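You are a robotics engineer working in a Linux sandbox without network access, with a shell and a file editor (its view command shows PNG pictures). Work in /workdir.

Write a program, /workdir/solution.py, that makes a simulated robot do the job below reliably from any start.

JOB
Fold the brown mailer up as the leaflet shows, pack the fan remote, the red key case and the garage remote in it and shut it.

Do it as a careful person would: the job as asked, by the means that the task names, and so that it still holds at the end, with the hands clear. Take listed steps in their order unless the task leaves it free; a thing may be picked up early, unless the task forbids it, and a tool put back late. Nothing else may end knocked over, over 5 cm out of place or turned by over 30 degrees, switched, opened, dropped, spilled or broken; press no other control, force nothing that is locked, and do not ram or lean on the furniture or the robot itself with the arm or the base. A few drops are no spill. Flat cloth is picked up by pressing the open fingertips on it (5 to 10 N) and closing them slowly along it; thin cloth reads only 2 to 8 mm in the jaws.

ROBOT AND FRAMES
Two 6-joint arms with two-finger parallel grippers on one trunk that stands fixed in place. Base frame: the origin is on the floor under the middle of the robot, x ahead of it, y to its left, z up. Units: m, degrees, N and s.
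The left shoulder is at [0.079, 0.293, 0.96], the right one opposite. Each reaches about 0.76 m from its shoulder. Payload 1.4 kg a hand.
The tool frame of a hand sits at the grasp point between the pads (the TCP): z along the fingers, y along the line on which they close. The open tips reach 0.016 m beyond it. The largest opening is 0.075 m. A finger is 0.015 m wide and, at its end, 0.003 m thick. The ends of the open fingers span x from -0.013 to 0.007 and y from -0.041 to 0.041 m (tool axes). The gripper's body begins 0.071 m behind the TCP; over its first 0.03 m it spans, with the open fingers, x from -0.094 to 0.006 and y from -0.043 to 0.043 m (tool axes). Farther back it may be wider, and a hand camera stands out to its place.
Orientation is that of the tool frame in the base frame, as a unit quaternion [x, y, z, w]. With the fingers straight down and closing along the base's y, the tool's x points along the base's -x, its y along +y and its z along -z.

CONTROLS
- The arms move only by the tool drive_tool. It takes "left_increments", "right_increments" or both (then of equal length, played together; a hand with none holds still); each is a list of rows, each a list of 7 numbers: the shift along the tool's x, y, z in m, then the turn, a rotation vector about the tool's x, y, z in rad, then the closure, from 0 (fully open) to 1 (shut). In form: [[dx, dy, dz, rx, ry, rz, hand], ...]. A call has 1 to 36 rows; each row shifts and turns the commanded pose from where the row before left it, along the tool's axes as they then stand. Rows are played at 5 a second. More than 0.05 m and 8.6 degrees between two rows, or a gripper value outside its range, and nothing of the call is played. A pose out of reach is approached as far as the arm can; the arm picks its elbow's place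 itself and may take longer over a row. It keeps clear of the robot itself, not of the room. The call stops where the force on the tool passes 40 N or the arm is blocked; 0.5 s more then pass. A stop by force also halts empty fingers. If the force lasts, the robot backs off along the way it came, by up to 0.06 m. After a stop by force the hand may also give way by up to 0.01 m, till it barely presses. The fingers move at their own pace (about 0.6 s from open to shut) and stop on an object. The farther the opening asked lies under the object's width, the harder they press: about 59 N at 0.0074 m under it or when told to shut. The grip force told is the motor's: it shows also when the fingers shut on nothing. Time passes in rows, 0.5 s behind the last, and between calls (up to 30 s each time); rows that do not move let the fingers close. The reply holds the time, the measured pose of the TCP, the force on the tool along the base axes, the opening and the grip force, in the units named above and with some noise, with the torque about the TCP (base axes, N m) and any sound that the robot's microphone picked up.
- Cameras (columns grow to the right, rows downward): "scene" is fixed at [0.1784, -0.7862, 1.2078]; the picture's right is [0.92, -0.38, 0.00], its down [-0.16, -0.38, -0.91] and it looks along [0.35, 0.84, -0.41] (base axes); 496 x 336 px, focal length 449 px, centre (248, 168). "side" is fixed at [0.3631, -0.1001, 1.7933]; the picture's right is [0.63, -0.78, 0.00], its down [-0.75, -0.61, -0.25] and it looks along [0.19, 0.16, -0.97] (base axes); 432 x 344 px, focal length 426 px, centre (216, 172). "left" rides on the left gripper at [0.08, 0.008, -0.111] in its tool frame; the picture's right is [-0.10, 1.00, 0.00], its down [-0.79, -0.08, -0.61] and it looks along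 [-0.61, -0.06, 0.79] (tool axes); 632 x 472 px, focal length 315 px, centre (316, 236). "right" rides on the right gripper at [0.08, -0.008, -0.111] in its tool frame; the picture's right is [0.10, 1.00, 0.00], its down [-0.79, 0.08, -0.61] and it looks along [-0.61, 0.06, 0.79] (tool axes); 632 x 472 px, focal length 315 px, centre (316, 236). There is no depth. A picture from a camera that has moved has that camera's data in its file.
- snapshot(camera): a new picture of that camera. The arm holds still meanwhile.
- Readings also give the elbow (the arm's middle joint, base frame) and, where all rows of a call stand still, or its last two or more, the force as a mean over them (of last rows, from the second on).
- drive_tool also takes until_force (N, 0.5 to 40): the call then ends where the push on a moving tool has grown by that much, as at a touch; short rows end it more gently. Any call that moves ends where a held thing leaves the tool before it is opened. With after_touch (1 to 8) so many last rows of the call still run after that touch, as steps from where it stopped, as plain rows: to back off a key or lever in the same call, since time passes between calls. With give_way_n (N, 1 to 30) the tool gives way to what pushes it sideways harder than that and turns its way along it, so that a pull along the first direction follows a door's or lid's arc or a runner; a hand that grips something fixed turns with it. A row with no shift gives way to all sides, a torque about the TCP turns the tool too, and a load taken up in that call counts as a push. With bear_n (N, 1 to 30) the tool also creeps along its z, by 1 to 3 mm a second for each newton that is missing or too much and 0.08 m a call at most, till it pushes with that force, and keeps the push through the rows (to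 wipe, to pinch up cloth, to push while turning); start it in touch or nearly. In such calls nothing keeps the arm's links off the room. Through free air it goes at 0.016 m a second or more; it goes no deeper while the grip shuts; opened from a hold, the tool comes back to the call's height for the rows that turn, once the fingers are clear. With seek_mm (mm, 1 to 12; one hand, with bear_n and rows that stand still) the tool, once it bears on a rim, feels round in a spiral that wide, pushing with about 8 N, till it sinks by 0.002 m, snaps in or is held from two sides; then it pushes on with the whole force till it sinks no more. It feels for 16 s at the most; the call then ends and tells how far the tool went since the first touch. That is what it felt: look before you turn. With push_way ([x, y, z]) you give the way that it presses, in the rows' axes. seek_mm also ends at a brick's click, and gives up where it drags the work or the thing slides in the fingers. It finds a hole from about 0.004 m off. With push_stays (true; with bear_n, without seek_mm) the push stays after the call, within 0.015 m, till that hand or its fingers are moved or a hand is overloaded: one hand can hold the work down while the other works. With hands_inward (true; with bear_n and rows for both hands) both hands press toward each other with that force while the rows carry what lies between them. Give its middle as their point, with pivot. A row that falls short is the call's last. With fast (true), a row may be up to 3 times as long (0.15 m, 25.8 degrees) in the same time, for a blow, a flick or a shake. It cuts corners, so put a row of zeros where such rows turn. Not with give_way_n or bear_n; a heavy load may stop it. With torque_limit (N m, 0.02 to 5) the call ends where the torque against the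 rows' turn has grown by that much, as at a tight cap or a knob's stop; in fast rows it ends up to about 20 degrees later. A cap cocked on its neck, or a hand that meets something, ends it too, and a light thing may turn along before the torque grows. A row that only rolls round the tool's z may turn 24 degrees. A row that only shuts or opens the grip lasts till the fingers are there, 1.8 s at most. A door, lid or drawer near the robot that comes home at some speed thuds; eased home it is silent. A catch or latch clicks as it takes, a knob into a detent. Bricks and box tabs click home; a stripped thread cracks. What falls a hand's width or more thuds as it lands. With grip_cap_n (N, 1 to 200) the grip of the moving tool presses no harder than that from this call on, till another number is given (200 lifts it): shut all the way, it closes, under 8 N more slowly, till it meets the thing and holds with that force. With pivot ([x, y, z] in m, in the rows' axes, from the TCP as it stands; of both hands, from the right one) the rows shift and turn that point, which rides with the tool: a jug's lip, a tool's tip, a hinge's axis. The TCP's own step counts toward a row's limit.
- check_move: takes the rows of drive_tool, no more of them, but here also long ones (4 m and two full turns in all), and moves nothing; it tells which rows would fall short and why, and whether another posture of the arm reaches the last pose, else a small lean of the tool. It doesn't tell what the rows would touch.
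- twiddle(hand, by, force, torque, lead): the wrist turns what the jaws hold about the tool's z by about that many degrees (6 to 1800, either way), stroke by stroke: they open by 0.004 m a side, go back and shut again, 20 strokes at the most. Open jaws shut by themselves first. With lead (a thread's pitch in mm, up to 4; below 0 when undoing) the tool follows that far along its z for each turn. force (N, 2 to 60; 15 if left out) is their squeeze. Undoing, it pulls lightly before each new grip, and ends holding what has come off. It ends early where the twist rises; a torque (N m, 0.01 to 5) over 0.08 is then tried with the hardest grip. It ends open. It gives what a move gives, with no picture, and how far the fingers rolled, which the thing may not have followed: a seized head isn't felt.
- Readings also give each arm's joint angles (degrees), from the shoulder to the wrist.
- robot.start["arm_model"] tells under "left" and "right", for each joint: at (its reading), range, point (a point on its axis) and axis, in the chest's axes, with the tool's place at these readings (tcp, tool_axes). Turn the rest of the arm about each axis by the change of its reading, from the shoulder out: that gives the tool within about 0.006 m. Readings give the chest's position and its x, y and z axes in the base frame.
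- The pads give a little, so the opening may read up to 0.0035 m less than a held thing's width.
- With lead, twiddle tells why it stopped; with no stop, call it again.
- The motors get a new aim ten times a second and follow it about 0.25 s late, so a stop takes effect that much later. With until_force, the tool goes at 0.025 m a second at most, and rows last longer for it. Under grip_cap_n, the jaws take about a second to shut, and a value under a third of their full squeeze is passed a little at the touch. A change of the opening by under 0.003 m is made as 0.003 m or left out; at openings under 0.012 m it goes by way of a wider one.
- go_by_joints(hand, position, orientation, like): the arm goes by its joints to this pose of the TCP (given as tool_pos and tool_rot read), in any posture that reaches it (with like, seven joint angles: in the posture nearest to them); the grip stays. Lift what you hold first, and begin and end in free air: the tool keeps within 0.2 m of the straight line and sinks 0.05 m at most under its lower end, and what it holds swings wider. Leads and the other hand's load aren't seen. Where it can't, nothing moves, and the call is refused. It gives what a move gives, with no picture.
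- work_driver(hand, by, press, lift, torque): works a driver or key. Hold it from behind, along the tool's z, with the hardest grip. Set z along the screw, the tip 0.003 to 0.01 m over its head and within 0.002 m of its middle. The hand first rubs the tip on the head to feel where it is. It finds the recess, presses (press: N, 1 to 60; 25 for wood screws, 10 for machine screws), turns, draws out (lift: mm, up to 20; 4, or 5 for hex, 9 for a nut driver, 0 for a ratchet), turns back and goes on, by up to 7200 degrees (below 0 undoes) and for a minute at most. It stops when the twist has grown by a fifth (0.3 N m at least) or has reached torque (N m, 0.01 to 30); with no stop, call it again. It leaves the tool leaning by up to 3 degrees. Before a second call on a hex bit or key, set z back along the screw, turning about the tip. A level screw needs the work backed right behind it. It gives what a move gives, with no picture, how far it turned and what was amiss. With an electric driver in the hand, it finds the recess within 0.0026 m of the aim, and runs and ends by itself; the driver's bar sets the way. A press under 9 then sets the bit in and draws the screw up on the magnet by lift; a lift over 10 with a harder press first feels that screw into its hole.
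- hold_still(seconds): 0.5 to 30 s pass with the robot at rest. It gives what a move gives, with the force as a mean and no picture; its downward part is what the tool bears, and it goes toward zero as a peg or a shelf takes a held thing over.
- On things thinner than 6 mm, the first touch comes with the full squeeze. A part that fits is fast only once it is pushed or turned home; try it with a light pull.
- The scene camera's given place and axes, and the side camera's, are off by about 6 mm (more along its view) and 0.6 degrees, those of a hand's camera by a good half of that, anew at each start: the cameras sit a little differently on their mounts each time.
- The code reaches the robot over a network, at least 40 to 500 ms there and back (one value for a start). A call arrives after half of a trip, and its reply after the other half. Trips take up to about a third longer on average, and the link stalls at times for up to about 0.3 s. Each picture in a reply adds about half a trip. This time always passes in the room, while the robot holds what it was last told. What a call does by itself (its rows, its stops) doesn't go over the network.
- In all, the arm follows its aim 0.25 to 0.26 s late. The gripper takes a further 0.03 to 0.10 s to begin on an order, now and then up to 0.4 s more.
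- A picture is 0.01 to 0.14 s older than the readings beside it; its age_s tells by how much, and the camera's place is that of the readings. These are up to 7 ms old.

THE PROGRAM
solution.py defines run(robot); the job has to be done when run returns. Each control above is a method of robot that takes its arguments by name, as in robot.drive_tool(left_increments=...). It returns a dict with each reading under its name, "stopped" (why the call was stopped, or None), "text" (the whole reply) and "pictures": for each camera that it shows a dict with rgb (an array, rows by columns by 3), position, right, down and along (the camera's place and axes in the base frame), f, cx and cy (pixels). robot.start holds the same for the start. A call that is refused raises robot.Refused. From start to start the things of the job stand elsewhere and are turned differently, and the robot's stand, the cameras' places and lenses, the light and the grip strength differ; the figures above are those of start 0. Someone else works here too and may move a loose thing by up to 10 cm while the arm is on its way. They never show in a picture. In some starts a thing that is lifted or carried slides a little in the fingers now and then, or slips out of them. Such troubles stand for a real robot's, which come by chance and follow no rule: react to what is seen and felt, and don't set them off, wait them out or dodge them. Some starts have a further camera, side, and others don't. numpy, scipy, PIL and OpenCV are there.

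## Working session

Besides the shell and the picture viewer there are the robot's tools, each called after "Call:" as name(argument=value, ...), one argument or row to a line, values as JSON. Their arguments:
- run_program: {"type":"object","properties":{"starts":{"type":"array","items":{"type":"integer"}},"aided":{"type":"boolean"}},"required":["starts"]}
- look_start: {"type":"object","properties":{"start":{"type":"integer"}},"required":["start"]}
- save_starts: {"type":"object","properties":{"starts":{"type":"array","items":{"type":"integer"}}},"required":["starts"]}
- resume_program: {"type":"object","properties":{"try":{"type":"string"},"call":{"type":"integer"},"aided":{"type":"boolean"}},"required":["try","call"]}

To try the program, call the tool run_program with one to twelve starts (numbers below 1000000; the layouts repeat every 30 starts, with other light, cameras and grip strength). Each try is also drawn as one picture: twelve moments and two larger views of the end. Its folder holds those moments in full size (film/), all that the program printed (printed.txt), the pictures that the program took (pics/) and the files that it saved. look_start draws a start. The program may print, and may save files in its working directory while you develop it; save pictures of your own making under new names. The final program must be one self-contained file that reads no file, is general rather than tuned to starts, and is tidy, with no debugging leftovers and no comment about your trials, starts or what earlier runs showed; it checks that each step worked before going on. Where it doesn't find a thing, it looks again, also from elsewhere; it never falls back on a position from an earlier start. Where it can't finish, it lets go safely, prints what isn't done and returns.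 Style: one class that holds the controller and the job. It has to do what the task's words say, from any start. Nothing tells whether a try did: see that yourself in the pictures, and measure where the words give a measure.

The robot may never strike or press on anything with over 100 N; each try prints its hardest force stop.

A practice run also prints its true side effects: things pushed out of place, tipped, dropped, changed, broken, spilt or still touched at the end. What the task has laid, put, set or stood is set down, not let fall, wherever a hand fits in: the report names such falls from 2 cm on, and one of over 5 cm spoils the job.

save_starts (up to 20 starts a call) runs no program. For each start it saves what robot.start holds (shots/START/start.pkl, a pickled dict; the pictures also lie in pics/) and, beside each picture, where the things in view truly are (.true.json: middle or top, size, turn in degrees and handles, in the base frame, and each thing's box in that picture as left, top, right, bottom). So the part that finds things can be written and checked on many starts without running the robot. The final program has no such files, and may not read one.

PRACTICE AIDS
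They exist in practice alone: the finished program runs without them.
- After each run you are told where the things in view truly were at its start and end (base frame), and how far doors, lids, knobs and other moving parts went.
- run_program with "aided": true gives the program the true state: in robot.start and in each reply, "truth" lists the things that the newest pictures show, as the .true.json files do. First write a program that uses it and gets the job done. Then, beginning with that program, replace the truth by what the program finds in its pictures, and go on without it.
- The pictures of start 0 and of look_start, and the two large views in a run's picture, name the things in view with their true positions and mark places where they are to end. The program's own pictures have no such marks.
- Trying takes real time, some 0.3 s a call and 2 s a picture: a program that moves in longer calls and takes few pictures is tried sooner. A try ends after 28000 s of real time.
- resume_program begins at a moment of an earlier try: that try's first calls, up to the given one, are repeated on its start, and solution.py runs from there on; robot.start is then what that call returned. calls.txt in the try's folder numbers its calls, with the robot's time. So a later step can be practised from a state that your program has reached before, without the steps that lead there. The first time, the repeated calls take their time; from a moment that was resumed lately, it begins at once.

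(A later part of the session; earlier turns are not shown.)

```bash
cd /workdir && ls -la && wc -l core.py see.py prep.py job.py rig.py build.py && cat dev_whole.py && cat rig.py && cat tr.sh
```

```text
total 376
drwxr-xr-x   9 agent agent  4096 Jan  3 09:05 .
drwxr-xr-x  22 root  root   4096 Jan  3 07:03 ..
drwxr-xr-x   2 agent agent  4096 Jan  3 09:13 __pycache__
-rw-r--r--   1 agent agent  8649 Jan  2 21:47 bench.py
-rw-r--r--   1 agent agent  1224 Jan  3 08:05 build.py
-rw-r--r--   1 agent agent  1720 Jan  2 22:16 chk.py
-rw-r--r--   1 agent agent  1762 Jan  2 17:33 col.py
-rw-r--r--   1 agent agent  1381 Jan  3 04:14 colstat.py
-rw-r--r--   1 agent agent  1039 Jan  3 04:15 colstat2.py
-rw-r--r--   1 agent agent 18881 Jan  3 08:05 core.py
-rw-r--r--   1 agent agent   539 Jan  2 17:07 crop.py
-rw-r--r--   1 agent agent  3013 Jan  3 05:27 design.py
-rw-r--r--   1 agent agent  4105 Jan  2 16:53 dev.py
-rw-r--r--   1 agent agent  4123 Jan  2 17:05 dev2.py
-rw-r--r--   1 agent agent   103 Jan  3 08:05 dev_whole.py
-rw-r--r--   1 agent agent   282 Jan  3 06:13 ed.py
-rw-r--r--   1 agent agent  3022 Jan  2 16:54 fit0.py
-rw-r--r--   1 agent agent  1404 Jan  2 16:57 fit1.py
-rw-r--r--   1 agent agent  2421 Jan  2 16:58 fit2.py
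-rw-r--r--   1 agent agent  1493 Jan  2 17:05 fit3.py
-rw-r--r--   1 agent agent  2299 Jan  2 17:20 fitcol.py
-rw-r--r--   1 agent agent 28699 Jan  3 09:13 job.py
-rw-r--r--   1 agent agent  7767 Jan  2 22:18 job_old1.py
-rw-r--r--   1 agent agent 19187 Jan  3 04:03 job_v2.py
-rw-r--r--   1 agent agent  1577 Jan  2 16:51 kin.py
-rw-r--r--   1 agent agent     5 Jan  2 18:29 log.pkl
-rw-r--r--   1 agent agent   575 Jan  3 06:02 logs.py
-rw-r--r--   1 agent agent  1126 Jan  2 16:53 mont.py
drwxr-xr-x   3 agent agent  4096 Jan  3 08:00 old
drwxr-xr-x   2 agent agent  4096 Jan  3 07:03 pics
-rw-r--r--   1 agent agent   699 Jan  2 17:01 plot.py
-rw-r--r--   1 agent agent   929 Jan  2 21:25 pm.py
-rw-r--r--   1 agent agent 18046 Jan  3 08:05 prep.py
-rw-r--r--   1 agent agent  1704 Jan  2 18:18 prim.py
-rw-r--r--   1 agent agent   862 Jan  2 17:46 reach.py
-rw-r--r--   1 agent agent  8770 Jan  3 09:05 rig.py
drwxr-xr-x 103 agent agent  4096 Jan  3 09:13 runs
-rw-r--r--   1 agent agent  1918 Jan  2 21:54 s1.py
-rw-r--r--   1 agent agent 16408 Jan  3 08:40 see.py
drwxr-xr-x  72 agent agent  4096 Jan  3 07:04 shots
-rw-r--r--   1 agent agent   352 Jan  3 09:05 solution.py
drwxr-xr-x   3 agent agent  4096 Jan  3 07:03 start0
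-rw-r--r--   1 agent agent  2850 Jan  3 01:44 steps.py
-rw-r--r--   1 agent agent   845 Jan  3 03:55 t1.py
-rw-r--r--   1 agent agent   459 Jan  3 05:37 t_dry1.py
-rw-r--r--   1 agent agent   551 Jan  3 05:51 t_dry2.py
-rw-r--r--   1 agent agent  1312 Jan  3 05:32 t_edge.py
-rw-r--r--   1 agent agent  1888 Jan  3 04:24 t_find.py
-rw-r--r--   1 agent agent  1016 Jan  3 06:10 t_item.py
-rw-r--r--   1 agent agent  1609 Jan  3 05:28 t_lay.py
-rw-r--r--   1 agent agent   583 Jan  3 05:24 t_maps.py
-rw-r--r--   1 agent agent   239 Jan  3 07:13 t_one.py
-rw-r--r--   1 agent agent  1308 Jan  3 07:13 t_pad.py
-rw-r--r--   1 agent agent  1184 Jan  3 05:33 t_pick.py
-rw-r--r--   1 agent agent  1357 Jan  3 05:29 t_range.py
-rw-r--r--   1 agent agent   658 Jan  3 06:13 t_range2.py
-rw-r--r--   1 agent agent  2818 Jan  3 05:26 t_track.py
-rw-r--r--   1 agent agent   607 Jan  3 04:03 top.py
-rwxr-xr-x   1 agent agent   318 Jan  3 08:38 tr.sh
drwxr-xr-x   2 agent agent  4096 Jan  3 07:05 v
-rw-r--r--   1 agent agent  1048 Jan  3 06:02 zoom.py
  398 core.py
  309 see.py
  319 prep.py
  526 job.py
  127 rig.py
   17 build.py
 1696 total
import sys; sys.path.insert(0,'/workdir')
from rig import *
def run(robot): trial(robot,whole,peeks=1)
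"development harness v3: the real perception runs; truth (aided) is only printed"
import pickle,json,glob,os,sys,time,traceback
from bench import NAMES,short,showang,spheres,hand_points,panel_gap,Fake
from job import *
np.set_printoptions(precision=1,suppress=True,linewidth=170)
class Link:
    def __init__(s,robot,n=0):
        s.r=robot;s.n=n;s.start=robot.start;s.Refused=getattr(robot,'Refused',RuntimeError);s.log=[];s.truth={t['name']:t for t in robot.start.get('truth') or []};s.tag='';s.t=0;s.fresh={}
    def __getattr__(s,k):
        f=getattr(s.r,k)
        def g(**a):
            s.n+=1;r=f(**a);s.t=r.get('t',s.t)
            if k=='snapshot':
                tr={t['name']:t for t in r.get('truth') or []};s.truth.update(tr);s.fresh.update(tr);c=a['camera']
                s.log.append(dict(tag=s.tag,cam=c,pic={k:v for k,v in r['pictures'][c].items() if k!='rgb'},truth=r.get('truth'),call=s.n))
            elif k=='drive_tool': s.fresh={}
            if r.get('stopped'): print('  STOP',s.n,r['stopped'][:130])
            for l in r.get('text','').split('\n'):
                if 'sound' in l or 'heard' in l or 'out of reach' in l: print('  !',s.n,l[:170])
            return r
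        return g
class Rig:
    hush=False;peeks=1;until=None;dry=False;gauge=None;worst={};quiet=()
    def true_of(s,name):
        t=s.robot.truth.get('brown mailer' if name=='mailer' else name)
        return t and frame(rz(t['yaw']+90),[1000*t['centre'][0],1000*t['centre'][1],TABLE])
    def tell(s,text,name=None):
        if text.split()[0] in s.quiet: return
        if name and not s.dry and s.true_of(name) is not None:
            if s.gauge is None: s.gauge=s.box@inverse(s.true_of('mailer'))
            T=s.gauge@s.true_of(name);P=s.box if name=='mailer' else s.things[name];a=heading_of(inverse(T)@P)
            text+=f' | err {P[:2,3]-T[:2,3]} {(a+90)%180-90:.1f}'
        print(f'  {s.robot.n}',text)
    def view(s,camera,picture=None):
        if s.dry: return None
        v=super().view(camera,picture)
        if picture is None: s.robot.log[-1]['pose']=v.pose
        return v
    def look(s,*guesses):
        if s.dry:
            if guesses: s.angles.update(guesses[0])
            return 999
        before=dict(box=s.box,angles=dict(s.angles),locked=set(s.locked),guesses=guesses);first=len(s.robot.log);q=super().look(*guesses)
        s.robot.log[-1]['look']=dict(before,first=first,after=(s.box,dict(s.angles)),gauge=s.gauge)
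        a={NAMES[k[13:]]:t['now'] for k,t in s.robot.fresh.items() if 'now' in t and k[13:] in NAMES};named={k for g in guesses for k in g}
        txt=' '.join(f"{'*'*(k in named)}{short(k)}{a[k]:.0f}"+(f'({s.angles[k]-a[k]:+.0f})' if abs(s.angles[k]-a[k])>3 else '') for k in PANELS if k in a and (k in named or abs(s.angles[k]-a[k])>5 or (abs(a[k])>3 and k not in s.locked)))
        txt+=''.join(f' ~{short(k)}{s.angles[k]:.0f}' for k in PANELS if k in named and k not in a)
        if not s.hush or offset_between(before['box'],s.box)[0]>3.5: s.tell('?'*s.hush+f'[{first}] t{s.robot.t:.0f} q{q:.0f} {s.box[:2,3].round()} {heading_of(s.box):.0f} {txt if a else showang(s.angles)}','mailer')
        return q
    def peek(s,text,look=True):
        if s.dry or not look or not s.peeks: return s.tell('. '+text)
        first=len(s.robot.log)
        for c in (s.fixed[-s.peeks:] if isinstance(s.peeks,int) else s.peeks): s.robot.snapshot(camera=c)
        a={NAMES[k[13:]]:t['now'] for k,t in s.robot.fresh.items() if 'now' in t and k[13:] in NAMES};T=s.true_of('mailer')
        d='' if T is None or s.gauge is None else f"d{(inverse(s.box)@s.gauge@T)[:2,3].round()} {heading_of(inverse(s.box)@s.gauge@T):.0f} tilt {s.robot.truth['brown mailer']['tilt']}"
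        s.tell(f". [{first}] {text}: {showang({k:v for k,v in a.items() if abs(v-s.angles[k])>4 and k not in s.always})} {' '.join(f'{short(k)}{a[k]:.1f}' for k in s.always if k in a)} {d}")
    fine=0;always=()
    def move(s,paths,step=25.0,swing=6.5,**kw):
        if not s.fine or len(paths)>1: return super().move(paths,step,swing,**kw)
        (h,aims),=paths.items();aims=aims if isinstance(aims,list) else [aims];same=all(a is aims[0] for a in aims);n=len(aims) if same else 1 if len(aims)<6 else s.fine
        for i in range(0,len(aims),n):
            super().move({h:aims[i:i+n]},step,swing,**kw);s.peek(s.hands(h))
    def hands(s,h):
        R=s.box[:3,:3].T;e=lambda h:(R@(apply(s.true_pose(h),TIP)-apply(s.aim[h].pose,TIP))).round()
        return f"{HAND[h][0]} tip{s.where(h,TIP).round()} e{e(h)} r{np.degrees(R@rotvec(s.true_pose(h)[:3,:3]@s.aim[h].pose[:3,:3].T)).round()} F{(R@s.reading[HAND[h]+'_force']).round()} w{s.read_width(h):.1f} g{s.reading[HAND[h]+'_grasp_force']:.0f} other{e(-h)}".replace('. ',' ').replace('.]',']').replace('  ',' ')
    def confirm(s):
        s.hush=True
        try: super().confirm()
        finally: s.hush=False
    def take_step(s,*step):
        s.mark(f"{sum(s.tries.values()):02d}",step);super().take_step(*step)
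        if s.until and s.until(s,step): raise SystemExit
    def locate(s,name):
        if not s.dry: super().locate(name)
    def find(s,name,views,pose,radius):
        return (pose,99) if s.dry else super().find(name,views,pose,radius)
    def views_of(s,p): return [] if s.dry else super().views_of(p)
    def mark(s,tag,step=''):
        print('==',tag,*step,'call',s.robot.n,'t',s.robot.t,f'real {time.time()-s.began:.0f}');s.robot.tag=tag
        if not s.dry: pickle.dump(dict({k:v for k,v in s.__dict__.items() if k not in('robot','began','quiet','until','peeks','fine','always')},reading={k:v for k,v in s.reading.items() if k!='pictures'},calls=s.robot.n),open(f'mark_{tag}.pkl','wb'))
    def low(s,key,v,what):
        if key not in s.worst or v<s.worst[key][0]: s.worst={**s.worst,key:(v,what)}
    def note_miss(s,h,q,miss,lean):
        if lean: s.low('STOOD',-lean,HAND[h])
        if miss>2: s.low('UNREACH',-miss,(HAND[h],np.degrees(q).round()))
        lim=s.chain[h]['range'];m=np.degrees(np.minimum(q-lim[:,0],lim[:,1]-q))
        if m.min()<-1: s.low('LIMIT',m.min(),(HAND[h],int(m.argmin())))
    def note_step(s,goals):
        s.goals={**getattr(s,'goals',s.joints),**goals}
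        S={h:spheres(s,h,s.goals[h],s.aim[h].width) for h in SIDES};(p,r,n),(p2,r2,n2)=S[1],S[-1]
        D=np.linalg.norm(p[:,None]-p2,axis=2)-r[:,None]-r2;i,j=np.unravel_index(D.argmin(),D.shape)
        if D.min()<12: s.low('HANDS',D.min(),(n[i],n2[j]))
        for h,(p,r,n) in S.items():
            d=np.linalg.norm(np.maximum(np.abs(p-[-40,0,827.5])-[200,433,27.5],0),axis=1)-r
            if d.min()<12: s.low('PLATFORM',d.min(),(HAND[h],n[d.argmin()]))
            if s.dry:
                P,N=hand_points(h,s.aim[h].width);P=apply(inverse(s.box)@s.aim[h].pose,P);z=np.where([k[0]=='f' for k in N],99,P[:,2])
                if z.min()<10: s.low('TABLE',z.min(),(HAND[h],N[z.argmin()]))
                if s.dry=='touch':
                    for k,d in panel_gap(P,s.angles).items():
                        if d.min()<3: s.low(f'touch {HAND[h][0]} '+('floor' if k=='floor' else short(k)),d.min(),N[d.argmin()])
    def drive(s,rows,**kw):
        if s.worst: print('  WARN',s.robot.n+1,'; '.join(f'{k} {v[0]:.0f} {v[1]}' for k,v in s.worst.items()));s.worst={}
        return super().drive(rows,**kw)
    def save(s):
        if not s.dry: pickle.dump(s.robot.log,open('log.pkl','wb'))
def make(Job,robot,resume=None,dry=False):
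    B=type('B',(Rig,Job),{})
    if resume:
        run,tag=resume;st=pickle.load(open(glob.glob(f'/workdir/runs/{run}*/mark_{tag}.pkl')[0],'rb'));b=B.__new__(B);n=st.pop('calls');b.__dict__.update(st);b.robot=Link(robot,n)
        if dry: robot.T={h:b.command[h].copy() for h in SIDES}
    else: b=B(Link(robot))
    b.dry=dry;b.began=time.time()
    if dry: b.settle=lambda *a,**k:None;b.true_pose=lambda h,j=None:b.aim[h].pose;b.read_width=lambda h:{'pick':41,'carry':41,'set_down':41,'hold_wall':10,'brace':2.5,'pinch_up':58,'latch':13,'squeeze':13}.get(sys._getframe(1).f_code.co_name,2.5)
    return b
def trial(robot,job,resume=None,**settings):
    "runs job(d) with all prints going to trace.txt"
    out=sys.stdout;sys.stdout=open('trace.txt','w',buffering=1);d=make(Job,robot,resume);d.quiet=('sight',);d.__dict__.update(settings);end='ok'
    try: job(d)
    except SystemExit: end='until'
    except Exception as e: traceback.print_exc(limit=-1 if isinstance(e,RuntimeError) else -5,file=sys.stdout);end=repr(e)
    finally: d.mark('end');d.save();sys.stdout=out
    print(end,' '.join(f"{k[0]}{''.join(str(a)[:3] for a in k[1:])}:{v}" for k,v in d.tries.items() if v>1),'| last',list(d.tries)[-1:])
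def whole(d):
    d.survey();d.site=d.choose_site();d.tell('box','mailer')
    for n in THINGS: d.tell(n,n)
    d.work()
#!/bin/bash
# tr.sh run_start from to  (marks)
awk -v a="${2:-00}" -v b="${3:-99}" '/^== [0-9]/{m=$2} (m+0>=a+0 && m+0<=b+0)' /workdir/runs/${1%_*}_start${1#*_}/trace.txt | sed -E 's/ other\[[^]]*\]//; s/ tilt 0$//; s/ real [0-9]+//; s/\. +/ /g; s/\.\]/]/g; s/\[ +/[/g; s/  +/ /g; s/ t [0-9.]+$//' | cut -c1-${W:-200}
```

```bash
cd /workdir && cat job.py
```

```text
from prep import *

CARRIAGE = np.array([5.0, 0.0, -62.0])
ROLL = ('outer', 'top', 'inner')
EARS = ('front ear', 'back ear')


class Job(Prep):
    def __init__(self, robot):
        super().__init__(robot)
        self.taken_from, self.packed = {}, []
        self.tries = Counter()

    # ---- holding the mailer ---------------------------------------------------------------------

    def hold_floor(self, side, x=0.0, y=25.0, hand=facing(0, 30), press=20.0, width=50.0):
        self.travel({side: self.at((x, side * y, 130), hand, width)}, grip_cap_n=200)
        self.confirm()
        self.move({side: self.at((x, side * y, 15), hand, width)})
        self.move({side: [self.at((x, side * y, 1), hand, width), self.at((x, side * y, 2), hand, width, -press * UP)]}, step=6)

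    def withdraw(self, side, by=90.0):
        self.move({side: [raised(self.aim[side], 0), raised(self.aim[side], by)]})

    def hold_wall(self, side):
        def aim(height, width, press=0.0):
            return self.at((-4, side * 89.7, height), facing(0, 51), width, -press * UP, point=TIP)

        self.travel({side: [self.at((-30, side * 170, 130), facing(0, 45), 40, point=TIP), aim(100, 40)]}, grip_cap_n=200)
        self.confirm()
        self.move({side: aim(46, 40)}, step=12)
        self.settle(side)
        self.move({side: [aim(46, 0)] * 6 + [aim(46, 0, 8)]}, grip_cap_n=35)
        if not 6 < self.read_width(side) < 16:
            raise RuntimeError('the fingers missed the side wall')

    def let_go(self, side):
        aim = raised(self.aim[side], 0)
        self.move({side: [aim] + [aim._replace(width=34)] * 3 + [raised(aim._replace(width=34), 65)]}, step=12)
        self.travel({side: self.at((-30, side * 200, 130), facing(0, 45), 40, point=TIP)})

    def shift(self):
        """Take the mailer by its front wall and slide it back to its site."""
        def aim(box, side, width):
            angle = self.angles['front']
            tip = apply(folded({'front': angle})['front'], (-98, side * 42, CARD / 2))
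            return aim_in(box, tip, ry(angle - 90) @ facing(-90 * side, 27), width, point=TIP)

        side = next((side for side in (RIGHT, LEFT) if self.within_reach(side, [aim(self.box, side, 30)])), RIGHT)
        start, end = aim(self.box, side, 30), aim(self.site, side, 0)
        self.travel({side: [raised(backed(start, 45), 50), backed(start, 45)]}, grip_cap_n=200)
        self.confirm()
        self.move({side: start}, step=10)
        self.settle(side)
        self.move({side: [start._replace(width=0)] * 6}, grip_cap_n=25)
        self.move({side: end}, step=8, swing=3)
        self.settle(side)
        self.move({side: [end._replace(width=30)] * 3 + [backed(end._replace(width=30), 50)]}, step=12)
        self.box = self.site

    # ---- folding --------------------------------------------------------------------------------

    def pinch_up(self, side, hand, crease, outward, length, angle, end, ahead=18):
        """Take a panel between its crease and its edge and tip it up about the crease."""
        crease, outward = np.array([*crease, 0.0]), np.array([*outward, 0.0])
        axis, finger, press = np.cross(outward, UP), -np.sign(hand[:, 1] @ outward), 15.0
        tilt = max(-2.5, angle - ahead)
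        span = length * np.cos(np.radians(angle - tilt))
        wide = OPEN if tilt < 0 else span + 11

        def inner(inside, height, tilt, width, force=0.0):
            return self.at(crease - inside * outward + height * UP, turn(axis, tilt) @ hand, width, -force * UP, finger)

        def landed(width, height, force=0.0):
            aim = inner(9 - (wide - width) / 2 if tilt < 0 else 5, height + 2, tilt, width, force)
            return aim._replace(point=aim.point - [0, finger * 14 * (tilt < 0), 0])

        self.travel({side: [raised(backed(landed(wide, 7), 30), 55), backed(landed(wide, 7), 30)]}, grip_cap_n=200)
        self.confirm()
        self.move({side: landed(wide, 7)}, step=12)
        self.settle(side)
        self.move({side: [landed(wide, -1), landed(wide, 0.5, press)]}, step=4)
        self.move({side: [landed(width, 0.5, press) for width in (*np.linspace(wide, span, 4)[1:], span, span)]})
        self.move({side: [landed(span, 0.5, press)._replace(width=span - 18)] * 4}, grip_cap_n=11)
        width = self.read_width(side)
        inside = (crease - self.where(side, inner(0, 0, tilt, width).point)) @ outward
        self.move({side: [inner(inside, 2, t, width, press)._replace(width=span - 18) for t in (tilt, end)]}, swing=3)
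        self.wait(3)
        self.peek(f'pinch w {width:.1f} inside {inside:.1f} -> {self.read_width(side):.1f}')
        opened = min(OPEN, width + 14)
        self.move({side: [inner(inside, 2, end, width, press * 0.7)._replace(width=opened)] * 3}, grip_cap_n=200)
        self.move({side: inner(inside, 2, end, width)._replace(width=opened)})
        self.move({side: [backed(self.aim[side], 35), raised(backed(self.aim[side], 35), 35)]})

    def lift_back(self):
        angle = self.angles['back']
        self.pinch_up(RIGHT, facing(90), (59, -115), (1, 0), 60, angle, np.clip(angle + 36, 28, 52), ahead=6)
        return [{'back': 18}]

    def raise_back(self):
        """Slip the lower finger under the wing and the lid, and swing them up with it."""
        def aim(angle, force=0.0):
            along, tilt, dip, width = (np.interp(angle, [24, 60, 100], values)
                                       for values in ((178, 156, 138), (105, 85, 68), (15, 10, 2), (72, 50, 30)))
            pose, hand = folded({'back': angle})['lid'], ry(98 - angle) @ facing(90, tilt) @ rx(dip)
            return self.at(apply(pose, (along, -64, -1.5)), hand, width, force * pose[:3, 2], -1)

        def under(out):
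            hand = ry(78) @ facing(90, 105) @ rx(15)
            return self.at((186 - out / 4, -out, 16), hand, 72, finger=-1)

        start = self.angles['back']
        self.travel({RIGHT: raised(under(170), 90)})
        self.hold_floor(LEFT, -38, 50, facing(-45, 42), 16, 40)
        self.move({RIGHT: under(170)})
        self.settle(RIGHT)
        self.move({RIGHT: [under(85)] + [aim(angle, angle / 32) for angle in np.linspace(start, 118, 14)]}, step=14)
        self.wait(7)
        self.peek('back')
        self.move({RIGHT: [aim(angle, max(0, angle - 65) / 16) for angle in np.linspace(110, 50, 7)] + [backed(aim(48), 100)]})
        self.withdraw(RIGHT, 60)
        self.withdraw(LEFT)
        return [{'back': 58}, {'back': start}]

    def lift_front(self):
        angle = self.angles['front']
        tilt, end = (0, 30) if angle < 5 else (25, 40)
        self.pinch_up(RIGHT, facing(90, tilt), (-59, -50), (-1, 0), 63, angle, end)
        return [{'front': 18}]

    def raise_front(self):
        """Hook a finger under the front wall's edge and, once the wall has passed it, push on its outer face."""
        def aim(angle, force=0.0):
            hand, pose = ry(-np.interp(angle, [70, 110], [20, 0])) @ facing(90, 30), folded({'front': angle})['front']
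            normal, way = pose[:3, 2], hand @ UP
            way = way - max(0.0, way @ normal) * (normal - pose[:3, 0])
            tip = apply(pose, (-122, -66, CARD / 2)) - CARD * normal + 13 * way / np.linalg.norm(way)
            return self.at(tip, hand, OPEN, force * normal, 1)

        first = self.angles['front']
        start = aim(first)._replace(pose=frame(position=self.box[:3, :3] @ (-15, 0, 0)) @ aim(first).pose)
        self.travel({RIGHT: raised(start, 60)})
        self.hold_floor(LEFT, 10, 35, facing(-90, 35))
        self.move({RIGHT: start})
        self.move({RIGHT: [aim(angle, angle / 20) for angle in np.linspace(first, 114, 16)]}, step=12)
        self.wait(6)
        self.peek('front')
        self.move({RIGHT: [aim(angle, max(0, angle - 70) / 8) for angle in np.linspace(114, 50, 8)]}, step=12)
        self.withdraw(RIGHT)
        self.withdraw(LEFT)
        return [{'front': 62}, {'front': first}]

    def fold_ears(self, side):
        """Push the ears of one side round with the shut fingers."""
        hand, ears = facing(-90 * side, 52), [(ear, side) for ear in EARS if self.angles[ear, side] < 80]
        self.travel({side: self.at((-30, side * 220, 130), facing(-60 * side, 40))})
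        self.hold_floor(-side)
        for ear in ears:
            wall = PANELS[ear][0]
            way, end = (1, 152) if wall == 'back' else (-1, 144)

            def aim(angle, force=0.0):
                pose = folded({wall: self.angles[wall], ear: angle})[ear]
                return self.at(apply(pose, (way * 87, side * 128, -4)), hand, 0, force * pose[:3, 2], point=TIP)

            start = self.at((way * 112, side * 128, 26), hand, point=TIP)
            self.move({side: [raised(backed(start, 60), 50), backed(start, 60), start]})
            self.move({side: [aim(angle, angle / 60) for angle in np.linspace(0, end, 11)]}, step=12)
            self.wait(5)
            self.peek('ear')
            self.move({side: [aim(130, 1.2), aim(105, 0.4), aim(80), backed(aim(80), 60)]})
        self.withdraw(-side, 120)
        return [{ear: 86 for ear in ears}, {ear: 40 for ear in ears}]

    def lift_side(self, side):
        angle = sum(self.angles[name, side] for name in ROLL)
        self.pinch_up(side, facing(0, 23), (-12, side * 163.2), (0, side), 60, angle, 41)
        return [{('inner', side): 18}]

    def raise_side(self, side):
        """Get under a side's lifted edge with the shut fingers and swing the side up."""
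        hand, (outer, top, inner) = rx(-48 * side) @ facing(0, 20), (self.angles[name, side] for name in ROLL)

        def aim(angle, push=0.0, off=0.0):
            pose = folded({('outer', side): angle, ('top', side): top, ('inner', side): inner + 6 + angle / 9})['inner', side]
            tip = apply(pose, (0, side * np.interp(angle, [45, 90], [205, 192]), -1.5 - off))
            return self.at(np.maximum(tip, (-99, -300, 10)), hand, 0, push * pose[:3, 2], -side)

        start, under = (self.at((0, side * out, 10), hand, finger=-side) for out in (238, 213))
        self.travel({side: raised(start, 100)})
        if side == RIGHT:
            self.hold_floor(LEFT)
        else:
            self.hold_wall(RIGHT)
        self.move({side: start})
        self.settle(side)
        self.move({side: [under] + [aim(angle, min(1.6, angle / 20)) for angle in np.linspace(outer + 4, 96 - 5 * side, 13)]}, step=9)
        self.wait(5)
        self.peek('side')
        self.move({side: [aim(80, 0.8), aim(65), aim(48), aim(45, 0, 15), backed(aim(45, 0, 15), 30)]})
        if side == RIGHT:
            self.withdraw(LEFT, 120)
        else:
            self.let_go(RIGHT)
        return [{('outer', side): 54, ('inner', side): inner + 3}, {('outer', side): 5, ('inner', side): inner + 15}]

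    def brace(self):
        """Stand the front and back walls upright and leave the left hand holding both by their left ears.

        It grips the back ear and lays its fingers down on the front ear, while the right hand holds the front wall.
        """
        def wall(angle, width=0.0, press=0.0):
            tip = apply(folded({'front': angle})['front'], (-95, -42, CARD / 2))
            return self.at(tip, ry(angle - 90) @ facing(90, 27), width, -press * UP, point=TIP)

        def ear(angle, bend, width=0.0, press=0.0):
            name = 'back ear', LEFT
            move = folded({'back': angle, name: bend})[name] @ inverse(folded({'back': 88, name: 90})[name])
            aim = self.at(apply(move, (31, 90, 31)), move[:3, :3] @ facing(0, 55), width, -press * UP, point=TIP)
            return aim._replace(point=np.array([5.0, 0.0, -28.0]))

        front, back, bend = self.angles['front'], self.angles['back'], self.angles['back ear', LEFT]
        starts = {LEFT: ear(back, bend, 30), RIGHT: wall(front, 30)}
        self.travel({side: [raised(backed(aim, 45), 50), backed(aim, 45)] for side, aim in starts.items()}, grip_cap_n=200)
        self.confirm()
        self.move(starts, step=10)
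        for side in SIDES:
            self.settle(side)
        self.move({side: [aim._replace(width=0)] * 6 for side, aim in starts.items()}, grip_cap_n=25)
        self.peek(f'grips {self.read_width(1):.1f} {self.read_width(-1):.1f}')
        if not all(1 < self.read_width(side) < 6 for side in SIDES):
            raise RuntimeError('the fingers missed the front wall or the back ear')
        shares = np.linspace(0, 1, 8)
        self.move({RIGHT: [wall(front + t * (88 - front), 0, 4 + 6 * t) for t in shares]}, step=6, swing=4)
        self.move({LEFT: [ear(back + t * (86 - back), bend + t * (90 - bend), 0, 2 * t) for t in shares]}, step=6, swing=4)
        self.move({LEFT: ear(87, 90, 0, 16)})
        self.move({RIGHT: [wall(88), wall(88, 30), wall(88, 30), backed(wall(88, 30), 50), raised(backed(wall(88, 30), 50), 60)]})
        self.travel({RIGHT: self.at((-20, -210, 170), rx(40) @ facing(0, 35), 50)})
        self.angles['back ear', LEFT] = 90
        for _ in range(4):
            self.look({'front': 88, 'back': 87})
            if min(self.angles['front'], self.angles['back']) < 78:
                raise RuntimeError('the front and back walls do not stand upright')
            if 85 < self.angles['back'] < 89.4:
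                break
            aim, pitch = self.aim[LEFT], np.clip(87.5 - self.angles['back'], -4, 4)
            pivot = frame(position=aim.point)
            self.move({LEFT: [aim._replace(pose=aim.pose @ pivot @ frame(ry(pitch)) @ inverse(pivot))] * 2})

    def unbrace(self):
        opened = raised(self.aim[LEFT], 1)._replace(width=24)
        self.move({LEFT: [raised(self.aim[LEFT], 0), opened, opened, raised(backed(opened, 20), 15), raised(backed(opened, 40), 70)]}, step=12)

    def roll(self, side):
        """Roll an inner wall over its ears with one finger, while the other holds the outer wall up."""
        def aim(outer, top, inner, share=1.0, off=0.0):
            pose, total = folded(dict(zip([(name, side) for name in ROLL], (outer, top, inner))))['inner', side], outer + top + inner
            tip = apply(pose, (27, side * np.interp(total, [120, 255], [191, 210]), -1.5 - off))
            lean = np.interp(total, [120, 150, 180, 210, 240, 260], [55, 50, 32, 16, 4, -3])
            width = (94.7 - side * tip[1]) / np.cos(np.radians(lean)) + np.interp(total, [120, 170], [30, 0])
            force = share * np.array([0, -2 * side, -np.interp(total, [90, 140], [0, 3])])
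            return self.at(tip, rx(-lean * side) @ facing(0, 44), np.interp(total, [95, 125], [34, width]), force, -side)

        outer, top, inner = (self.angles[name, side] for name in ROLL)
        outside = aim(outer, top, inner, 0, 14)
        self.move({side: [raised(backed(outside, 25), 10), outside]}, grip_cap_n=15)
        self.move({side: [aim(angle, top, inner + 5, 0.6) for angle in np.linspace(outer, 90, 5)]}, step=12)
        self.move({side: [aim(90, *bends) for bends in np.linspace((top + 5, inner + 8), (85, 82), 18)]}, step=8, swing=5)

    def latch(self, side):
        """Squeeze a rolled wall upright, hold it so without clamping it and press its tabs into their slots with the jaws' root."""
        def astride(height, width, press=0.0, lean=0.0):
            return self.at((-29, side * (89 + lean / 3), height), rx(-lean * side) @ facing(0, 45), width,
                           (0, -side * press / 7, -press), point=CARRIAGE)

        clicks = self.clicks
        for gap in (10.1, 9.5, 10.8):
            self.move({side: [astride(72, self.read_width(side) + 4, 3, -6)] * 2}, swing=4)
            self.move({side: [astride(72, 0, 6, -8)] * 8}, grip_cap_n=45)
            self.peek(f'squeezed {self.hands(side)}')
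            if not 7 < self.read_width(side) < 20:
                break
            self.move({side: [astride(72, 0, 2, -2), astride(72, 15, 2, -2), astride(69, 15, 3)]}, swing=5)
            self.move({side: [astride(69, gap, 3)] * 4})
            for press in (16, 23, 30, 35):
                self.move({side: [astride(67, gap, press)] * 6})
                self.peek(f'press {press} {self.hands(side)}')
                if self.clicks > clicks or np.linalg.norm(self.reading[HAND[side] + '_force']) > 31:
                    break
            if self.clicks > clicks:
                self.move({side: [astride(66, 18, press, 4)] * 14})
                self.peek(f'seated {self.hands(side)}')
                break
        self.move({side: [astride(72, self.read_width(side))] + [astride(76, OPEN)] * 4})
        self.move({side: [backed(astride(102, OPEN, lean=10), 40), backed(astride(142, OPEN, lean=25), 60)]})

    def roll_side(self, side):
        clicks = self.clicks
        if side == RIGHT:
            self.brace()
        else:
            self.travel({LEFT: self.at((-20, 210, 170), rx(-40) @ facing(0, 35), 50)})
            self.hold_wall(RIGHT)
        self.roll(side)
        self.latch(side)
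        if side == RIGHT:
            self.unbrace()
        else:
            self.let_go(RIGHT)
        sprung = {('outer', side): 54, ('top', side): 45, ('inner', side): 66, **({'front': 55, 'back': 52} if side == RIGHT else {})}
        return [dict.fromkeys(self.held_by(side), 90), sprung] + [{**sprung, ('top', side): 5, ('inner', side): 25}] * (self.clicks == clicks)

    @staticmethod
    def held_by(side):
        """The creases that a side's tabs hold square."""
        return ['front', 'back'] + [(name, side) for name in ROLL + EARS]

    # ---- packing --------------------------------------------------------------------------------

    def slot(self, side, name):
        """Where across the mailer a thing goes, and how high: beside those that are in, or else on them."""
        taken = [apply(inverse(self.box) @ self.things[other], np.c_[oblong(*np.outer(THINGS[other], (-0.5, 0.5)).ravel()), np.zeros(4)])[:, 1]
                 for other in self.packed]
        for y in side * np.r_[50, -50, 0, 2, -2, 4, -4, 45:-50:-5]:
            if all(max(corners.min() - y, y - corners.max()) > THINGS[name][1] / 2 + 4 for corners in taken):
                return y, CARD
        return 0, CARD + 17

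    def pack(self, name):
        """Carry a thing low to the mailer, see how it sits in the fingers and set it down inside."""
        grip = next((grip for grip in self.grips(name, PACKING_TILTS) if grip[0] * apply(inverse(self.box), grip[1][:3, 3])[1] > 0), None)
        if grip is None:
            return self.put_aside(name)
        side, pose, hand = grip
        self.pick(name, side, pose, hand)
        x, y, _ = self.where(side)
        way = [frame(position=(-5, side * 190, height)) for height in (26, 84)]
        if x > 0 and side * y < 190:
            way.insert(0, frame(self.box[:3, :3].T @ pose[:3, :3], (x, side * 190, 26)))
        self.carry(side, [self.way_to(self.box @ stop, hand, 0)[2] for stop in way])
        held = self.true_pose(side) @ inverse(self.way_to(np.eye(4), hand, 0)[2].pose)
        seen, found = self.find(name, [self.view(HAND[side])], held, 27)
        slid = np.clip((inverse(held) @ seen)[0, 3], -25, 25) if found > 12 else 0
        self.tell(f'held {name} {found:.0f} {(inverse(held) @ seen)[:2, 3]} {heading_of(inverse(held) @ seen):.0f}')
        y, z = self.slot(side, name)
        lean = np.clip(y / 5, -10, 10)
        aim = self.at((2 - slid, y, z + 5 + abs(lean) / 3), rx(lean) @ hand)
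        self.carry(side, [raised(aim, 84 - z)])
        self.things[name] = self.box @ frame(position=(2, y, z))
        self.set_down(side, aim)
        self.travel({side: self.at((-45, y / 2 + 15 * side, 110), facing(0, 10), OPEN)})
        self.things[name], found = self.find(name, self.views_of(self.things[name][:3, 3]), self.things[name], 18)
        self.tell(f'inbox {name} {found:.0f}', name)
        self.packed.append(name)

    def inside(self, name):
        x, y, _ = apply(inverse(self.box), self.things[name][:3, 3])
        return abs(x) < 40 and abs(y) < 70

    # ---- shutting -------------------------------------------------------------------------------

    def bend_flap(self):
        """Grip the tuck flap and bend it as far as the wrist goes."""
        def aim(angle, width=0.0):
            move = folded({'back': 90, 'lid': lid - angle / 6, 'flap': angle})['flap'] @ inverse(folded({'back': 90})['flap'])
            return self.at(apply(move, (59, -40, 207)), move[:3, :3] @ facing(90, 40), width, point=TIP)

        lid, first = self.angles['lid'], self.angles['flap']
        start = aim(first, 50)
        self.hold_wall(LEFT)
        self.travel({RIGHT: backed(start, 70)}, grip_cap_n=200)
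        self.move({RIGHT: start}, step=12)
        self.move({RIGHT: [start._replace(width=0)] * 6}, grip_cap_n=25)
        self.move({RIGHT: [aim(angle) for angle in np.linspace(first, 90, 12)]}, swing=5)
        self.wait(6)
        self.peek(f'bent {self.read_width(RIGHT):.1f}')
        self.move({RIGHT: [aim(70), aim(54), aim(54, 30), aim(54, 30), backed(aim(54, 30), 60)]}, swing=5)
        self.let_go(LEFT)
        return [{'flap': 49}, {'flap': first}]

    def crease_flap(self):
        """Pinch the bent flap toward the lid, well past square, since it springs back."""
        def aim(angle, force=0.0, off=0.0):
            pose = folded({'back': 90, 'flap': angle})['flap']
            tip = apply(pose, (272.5, -25, -1.5 - off))
            width = min(OPEN, 60 - tip[0] + np.interp(angle, [70, 110], [20, 0]))
            return self.at(tip, facing(90, 35), width, force * pose[:3, 2], 1)

        first = self.angles['flap']
        self.hold_wall(LEFT)
        self.travel({RIGHT: [self.at((10, -170, 240), facing(90, 35), OPEN), raised(aim(first, 0, 12), 30)]}, grip_cap_n=20)
        self.move({RIGHT: aim(first, 0, 12)})
        self.move({RIGHT: [aim(angle, 4) for angle in np.linspace(first, 143, 10)]}, step=6)
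        self.wait(6)
        self.peek(f'flap {self.read_width(RIGHT):.1f}')
        self.move({RIGHT: [aim(115, 1.5), aim(95), aim(85, 0, 8), raised(aim(85, 0, 8), 50)]})
        self.travel({RIGHT: self.at((0, -200, 230), facing(90, 35), OPEN)})
        self.let_go(LEFT)
        return [{'flap': 87}, {'flap': first}]

    def crease_wing(self, side):
        """Sweep a wing round with one finger and pinch it toward the lid."""
        name = 'wing', side

        def aim(angle, force=0.0, off=0.0):
            give = force * np.interp(angle, [0, 30, 60, 100], [3, 7, 6, 0])
            pose = folded({'back': 90, name: angle})[name]
            tip = apply(pose, (177, side * np.interp(angle, [60, 120], [122, 116]), -2.5 - off)) - (give, 0, 0)
            width = min(60, 60 - tip[0] + np.interp(angle, [60, 110], [30, 0]))
            return self.at(tip, facing(-90 * side, np.interp(angle, [0, 100], [56, 69])), width, force * pose[:3, 2], -side)

        first = self.angles[name]
        self.hold_wall(-side)
        self.travel({side: [self.at((10, side * 220, 200), facing(-90 * side, 50), 50), backed(aim(first, 0, 16), 50)]}, grip_cap_n=20)
        self.move({side: aim(first, 0, 16)})
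        self.move({side: [aim(angle, 2) for angle in np.linspace(first, 152, 17)]}, step=8)
        self.wait(6)
        self.peek(f'wing {self.read_width(side):.1f}')
        self.move({side: [aim(125, 1), aim(105), aim(85, 0, 8), backed(aim(85, 0, 8), 70)]})
        self.let_go(-side)
        return [{name: 89}, {name: first}]

    def shut_lid(self):
        """Steer the lid down with the flap pinched to it till the flap is in, then press it home."""
        def inward(lid):
            return folded({'back': 90, 'lid': lid})['lid'][:3, 2]

        def steer(lid, push=0.0, flap=116.0, off=0.0, loose=0.0):
            poses, pitch = folded({'back': 90, 'lid': lid, 'flap': flap}), ry(-0.55 * lid)
            tip = apply(poses['flap'], (264.5, -10, -1.5 - off))
            width = (apply(poses['lid'], (200, 0, 0)) - tip) @ inward(lid) / (pitch[:, 0] @ inward(lid)) - 1.5
            force = push * inward(lid) - (not off) * poses['lid'][:3, 0]
            return self.at(tip, pitch @ facing(90, 35), width + loose, force, 1)

        def press(lid, force):
            pose = folded({'back': 90, 'lid': lid})['lid']
            return self.at(apply(pose, (216, -10, 0)), facing(90, 35), 50, force * inward(lid), -1)

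        push, lid = 0.0, min(60, self.angles['lid'])
        start = steer(lid, 0, self.angles['flap'], 12, 16)
        self.travel({RIGHT: [self.at((10, -170, 240), facing(90, 35), 50), raised(start, 40)]}, grip_cap_n=20)
        self.confirm()
        self.move({RIGHT: start})
        self.move({RIGHT: steer(lid)}, step=5)
        for goal in [goal for goal in (12, 24, 36, 48, 58, 66, 72, 72) if goal > lid]:
            self.move({RIGHT: [steer(angle, push + (angle - lid) / 30) for angle in np.linspace(lid, goal, 4)[1:]]}, step=7)
            push, lid = push + (goal - lid) / 30 + 0.8 * self.lag(RIGHT, inward(goal))[1], goal
            self.peek(f'lid {goal} push {push:.1f} w {self.read_width(RIGHT):.1f}', goal > 50)
        self.move({RIGHT: press(73, push)}, step=7)
        self.move({RIGHT: [press(lid, push + 1) for lid in (80, 85, 90)] + [press(90, 12)] * 3}, step=5)
        self.wait(6)
        self.peek('pressed')
        self.withdraw(RIGHT)
        return [{'lid': 90, 'flap': 90}, {'lid': 54, 'flap': 75}]

    # ---- the job --------------------------------------------------------------------------------

    def next_step(self):
        """The first step that is not done yet, with its arguments; None when all are."""
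        angles, (distance, turned) = self.angles, offset_between(self.site, self.box)
        if angles['lid'] > 84:
            return None
        flat, formed = angles['back'] < 8 and not self.tries['lift_back',], ('outer', LEFT) in self.locked
        astray = distance > (8 if flat else 30) or abs(turned) > (2.5 if flat else 8)
        if astray or not formed:
            for name in self.in_the_way():
                return 'put_aside', name
        if astray:
            return ('drag',) if angles['front'] < 36 else ('shift',)
        for wall in ('back', 'front'):
            if angles[wall] < 36:
                return (('lift_' if angles[wall] < (17 if wall == 'back' else 14) else 'raise_') + wall,)
        for side in SIDES:
            if min(angles[ear, side] for ear in EARS) < 78 and angles['outer', side] < 30:
                return 'fold_ears', side
        for side in (RIGHT, LEFT):
            if ('outer', side) not in self.locked:
                lifted = sum(angles[name, side] for name in ROLL)
                return 'roll_side' if angles['outer', side] > 33 else 'raise_side' if lifted > 10 else 'lift_side', side
        for name in THINGS:
            if name not in self.packed:
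                return 'pack', name
        if angles['flap'] < 78 and angles['lid'] < 30:
            return ('bend_flap',) if angles['flap'] < 35 else ('crease_flap',)
        for side in (RIGHT, LEFT):
            if angles['wing', side] < 80 and angles['lid'] < 30:
                return 'crease_wing', side
        return ('shut_lid',)

    def take_step(self, step, *arguments):
        """Do a step, clear the view and see what came of it."""
        try:
            guesses = getattr(self, step)(*arguments)
        except RuntimeError as trouble:
            print(f'{step}: {trouble}')
            guesses = None
            self.retreat()
        self.park()
        quality = self.look(*guesses or ())
        if step == 'roll_side' and self.angles['outer', arguments[0]] > 80 and quality > 120:
            self.locked.update(self.held_by(*arguments))
            self.angles.update(dict.fromkeys(self.locked, 90.0))
        if step in ('put_aside', 'pack') and arguments[0] not in self.packed:
            self.locate(*arguments)
            if step == 'pack' and self.inside(*arguments):
                self.packed += arguments

    def work(self):
        while step := self.next_step():
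            self.tries[step] += 1
            if self.tries[step] > (16 if step == ('drag',) else 8):
                raise RuntimeError(f'{step[0]} did not succeed')
            self.take_step(*step)

    def perform(self):
        try:
            self.survey()
            self.site = self.choose_site()
            self.work()
            print('The mailer is folded, packed and shut.')
        except RuntimeError as trouble:
            self.retreat()
            self.park()
            left = ['folding the mailer'] * (('outer', LEFT) not in self.locked)
            left += [f'packing the {name}' for name in THINGS if name not in self.packed] + ['shutting the lid']
            print(f'Stopped, since {trouble}. Not done: {", ".join(left)}.')
```

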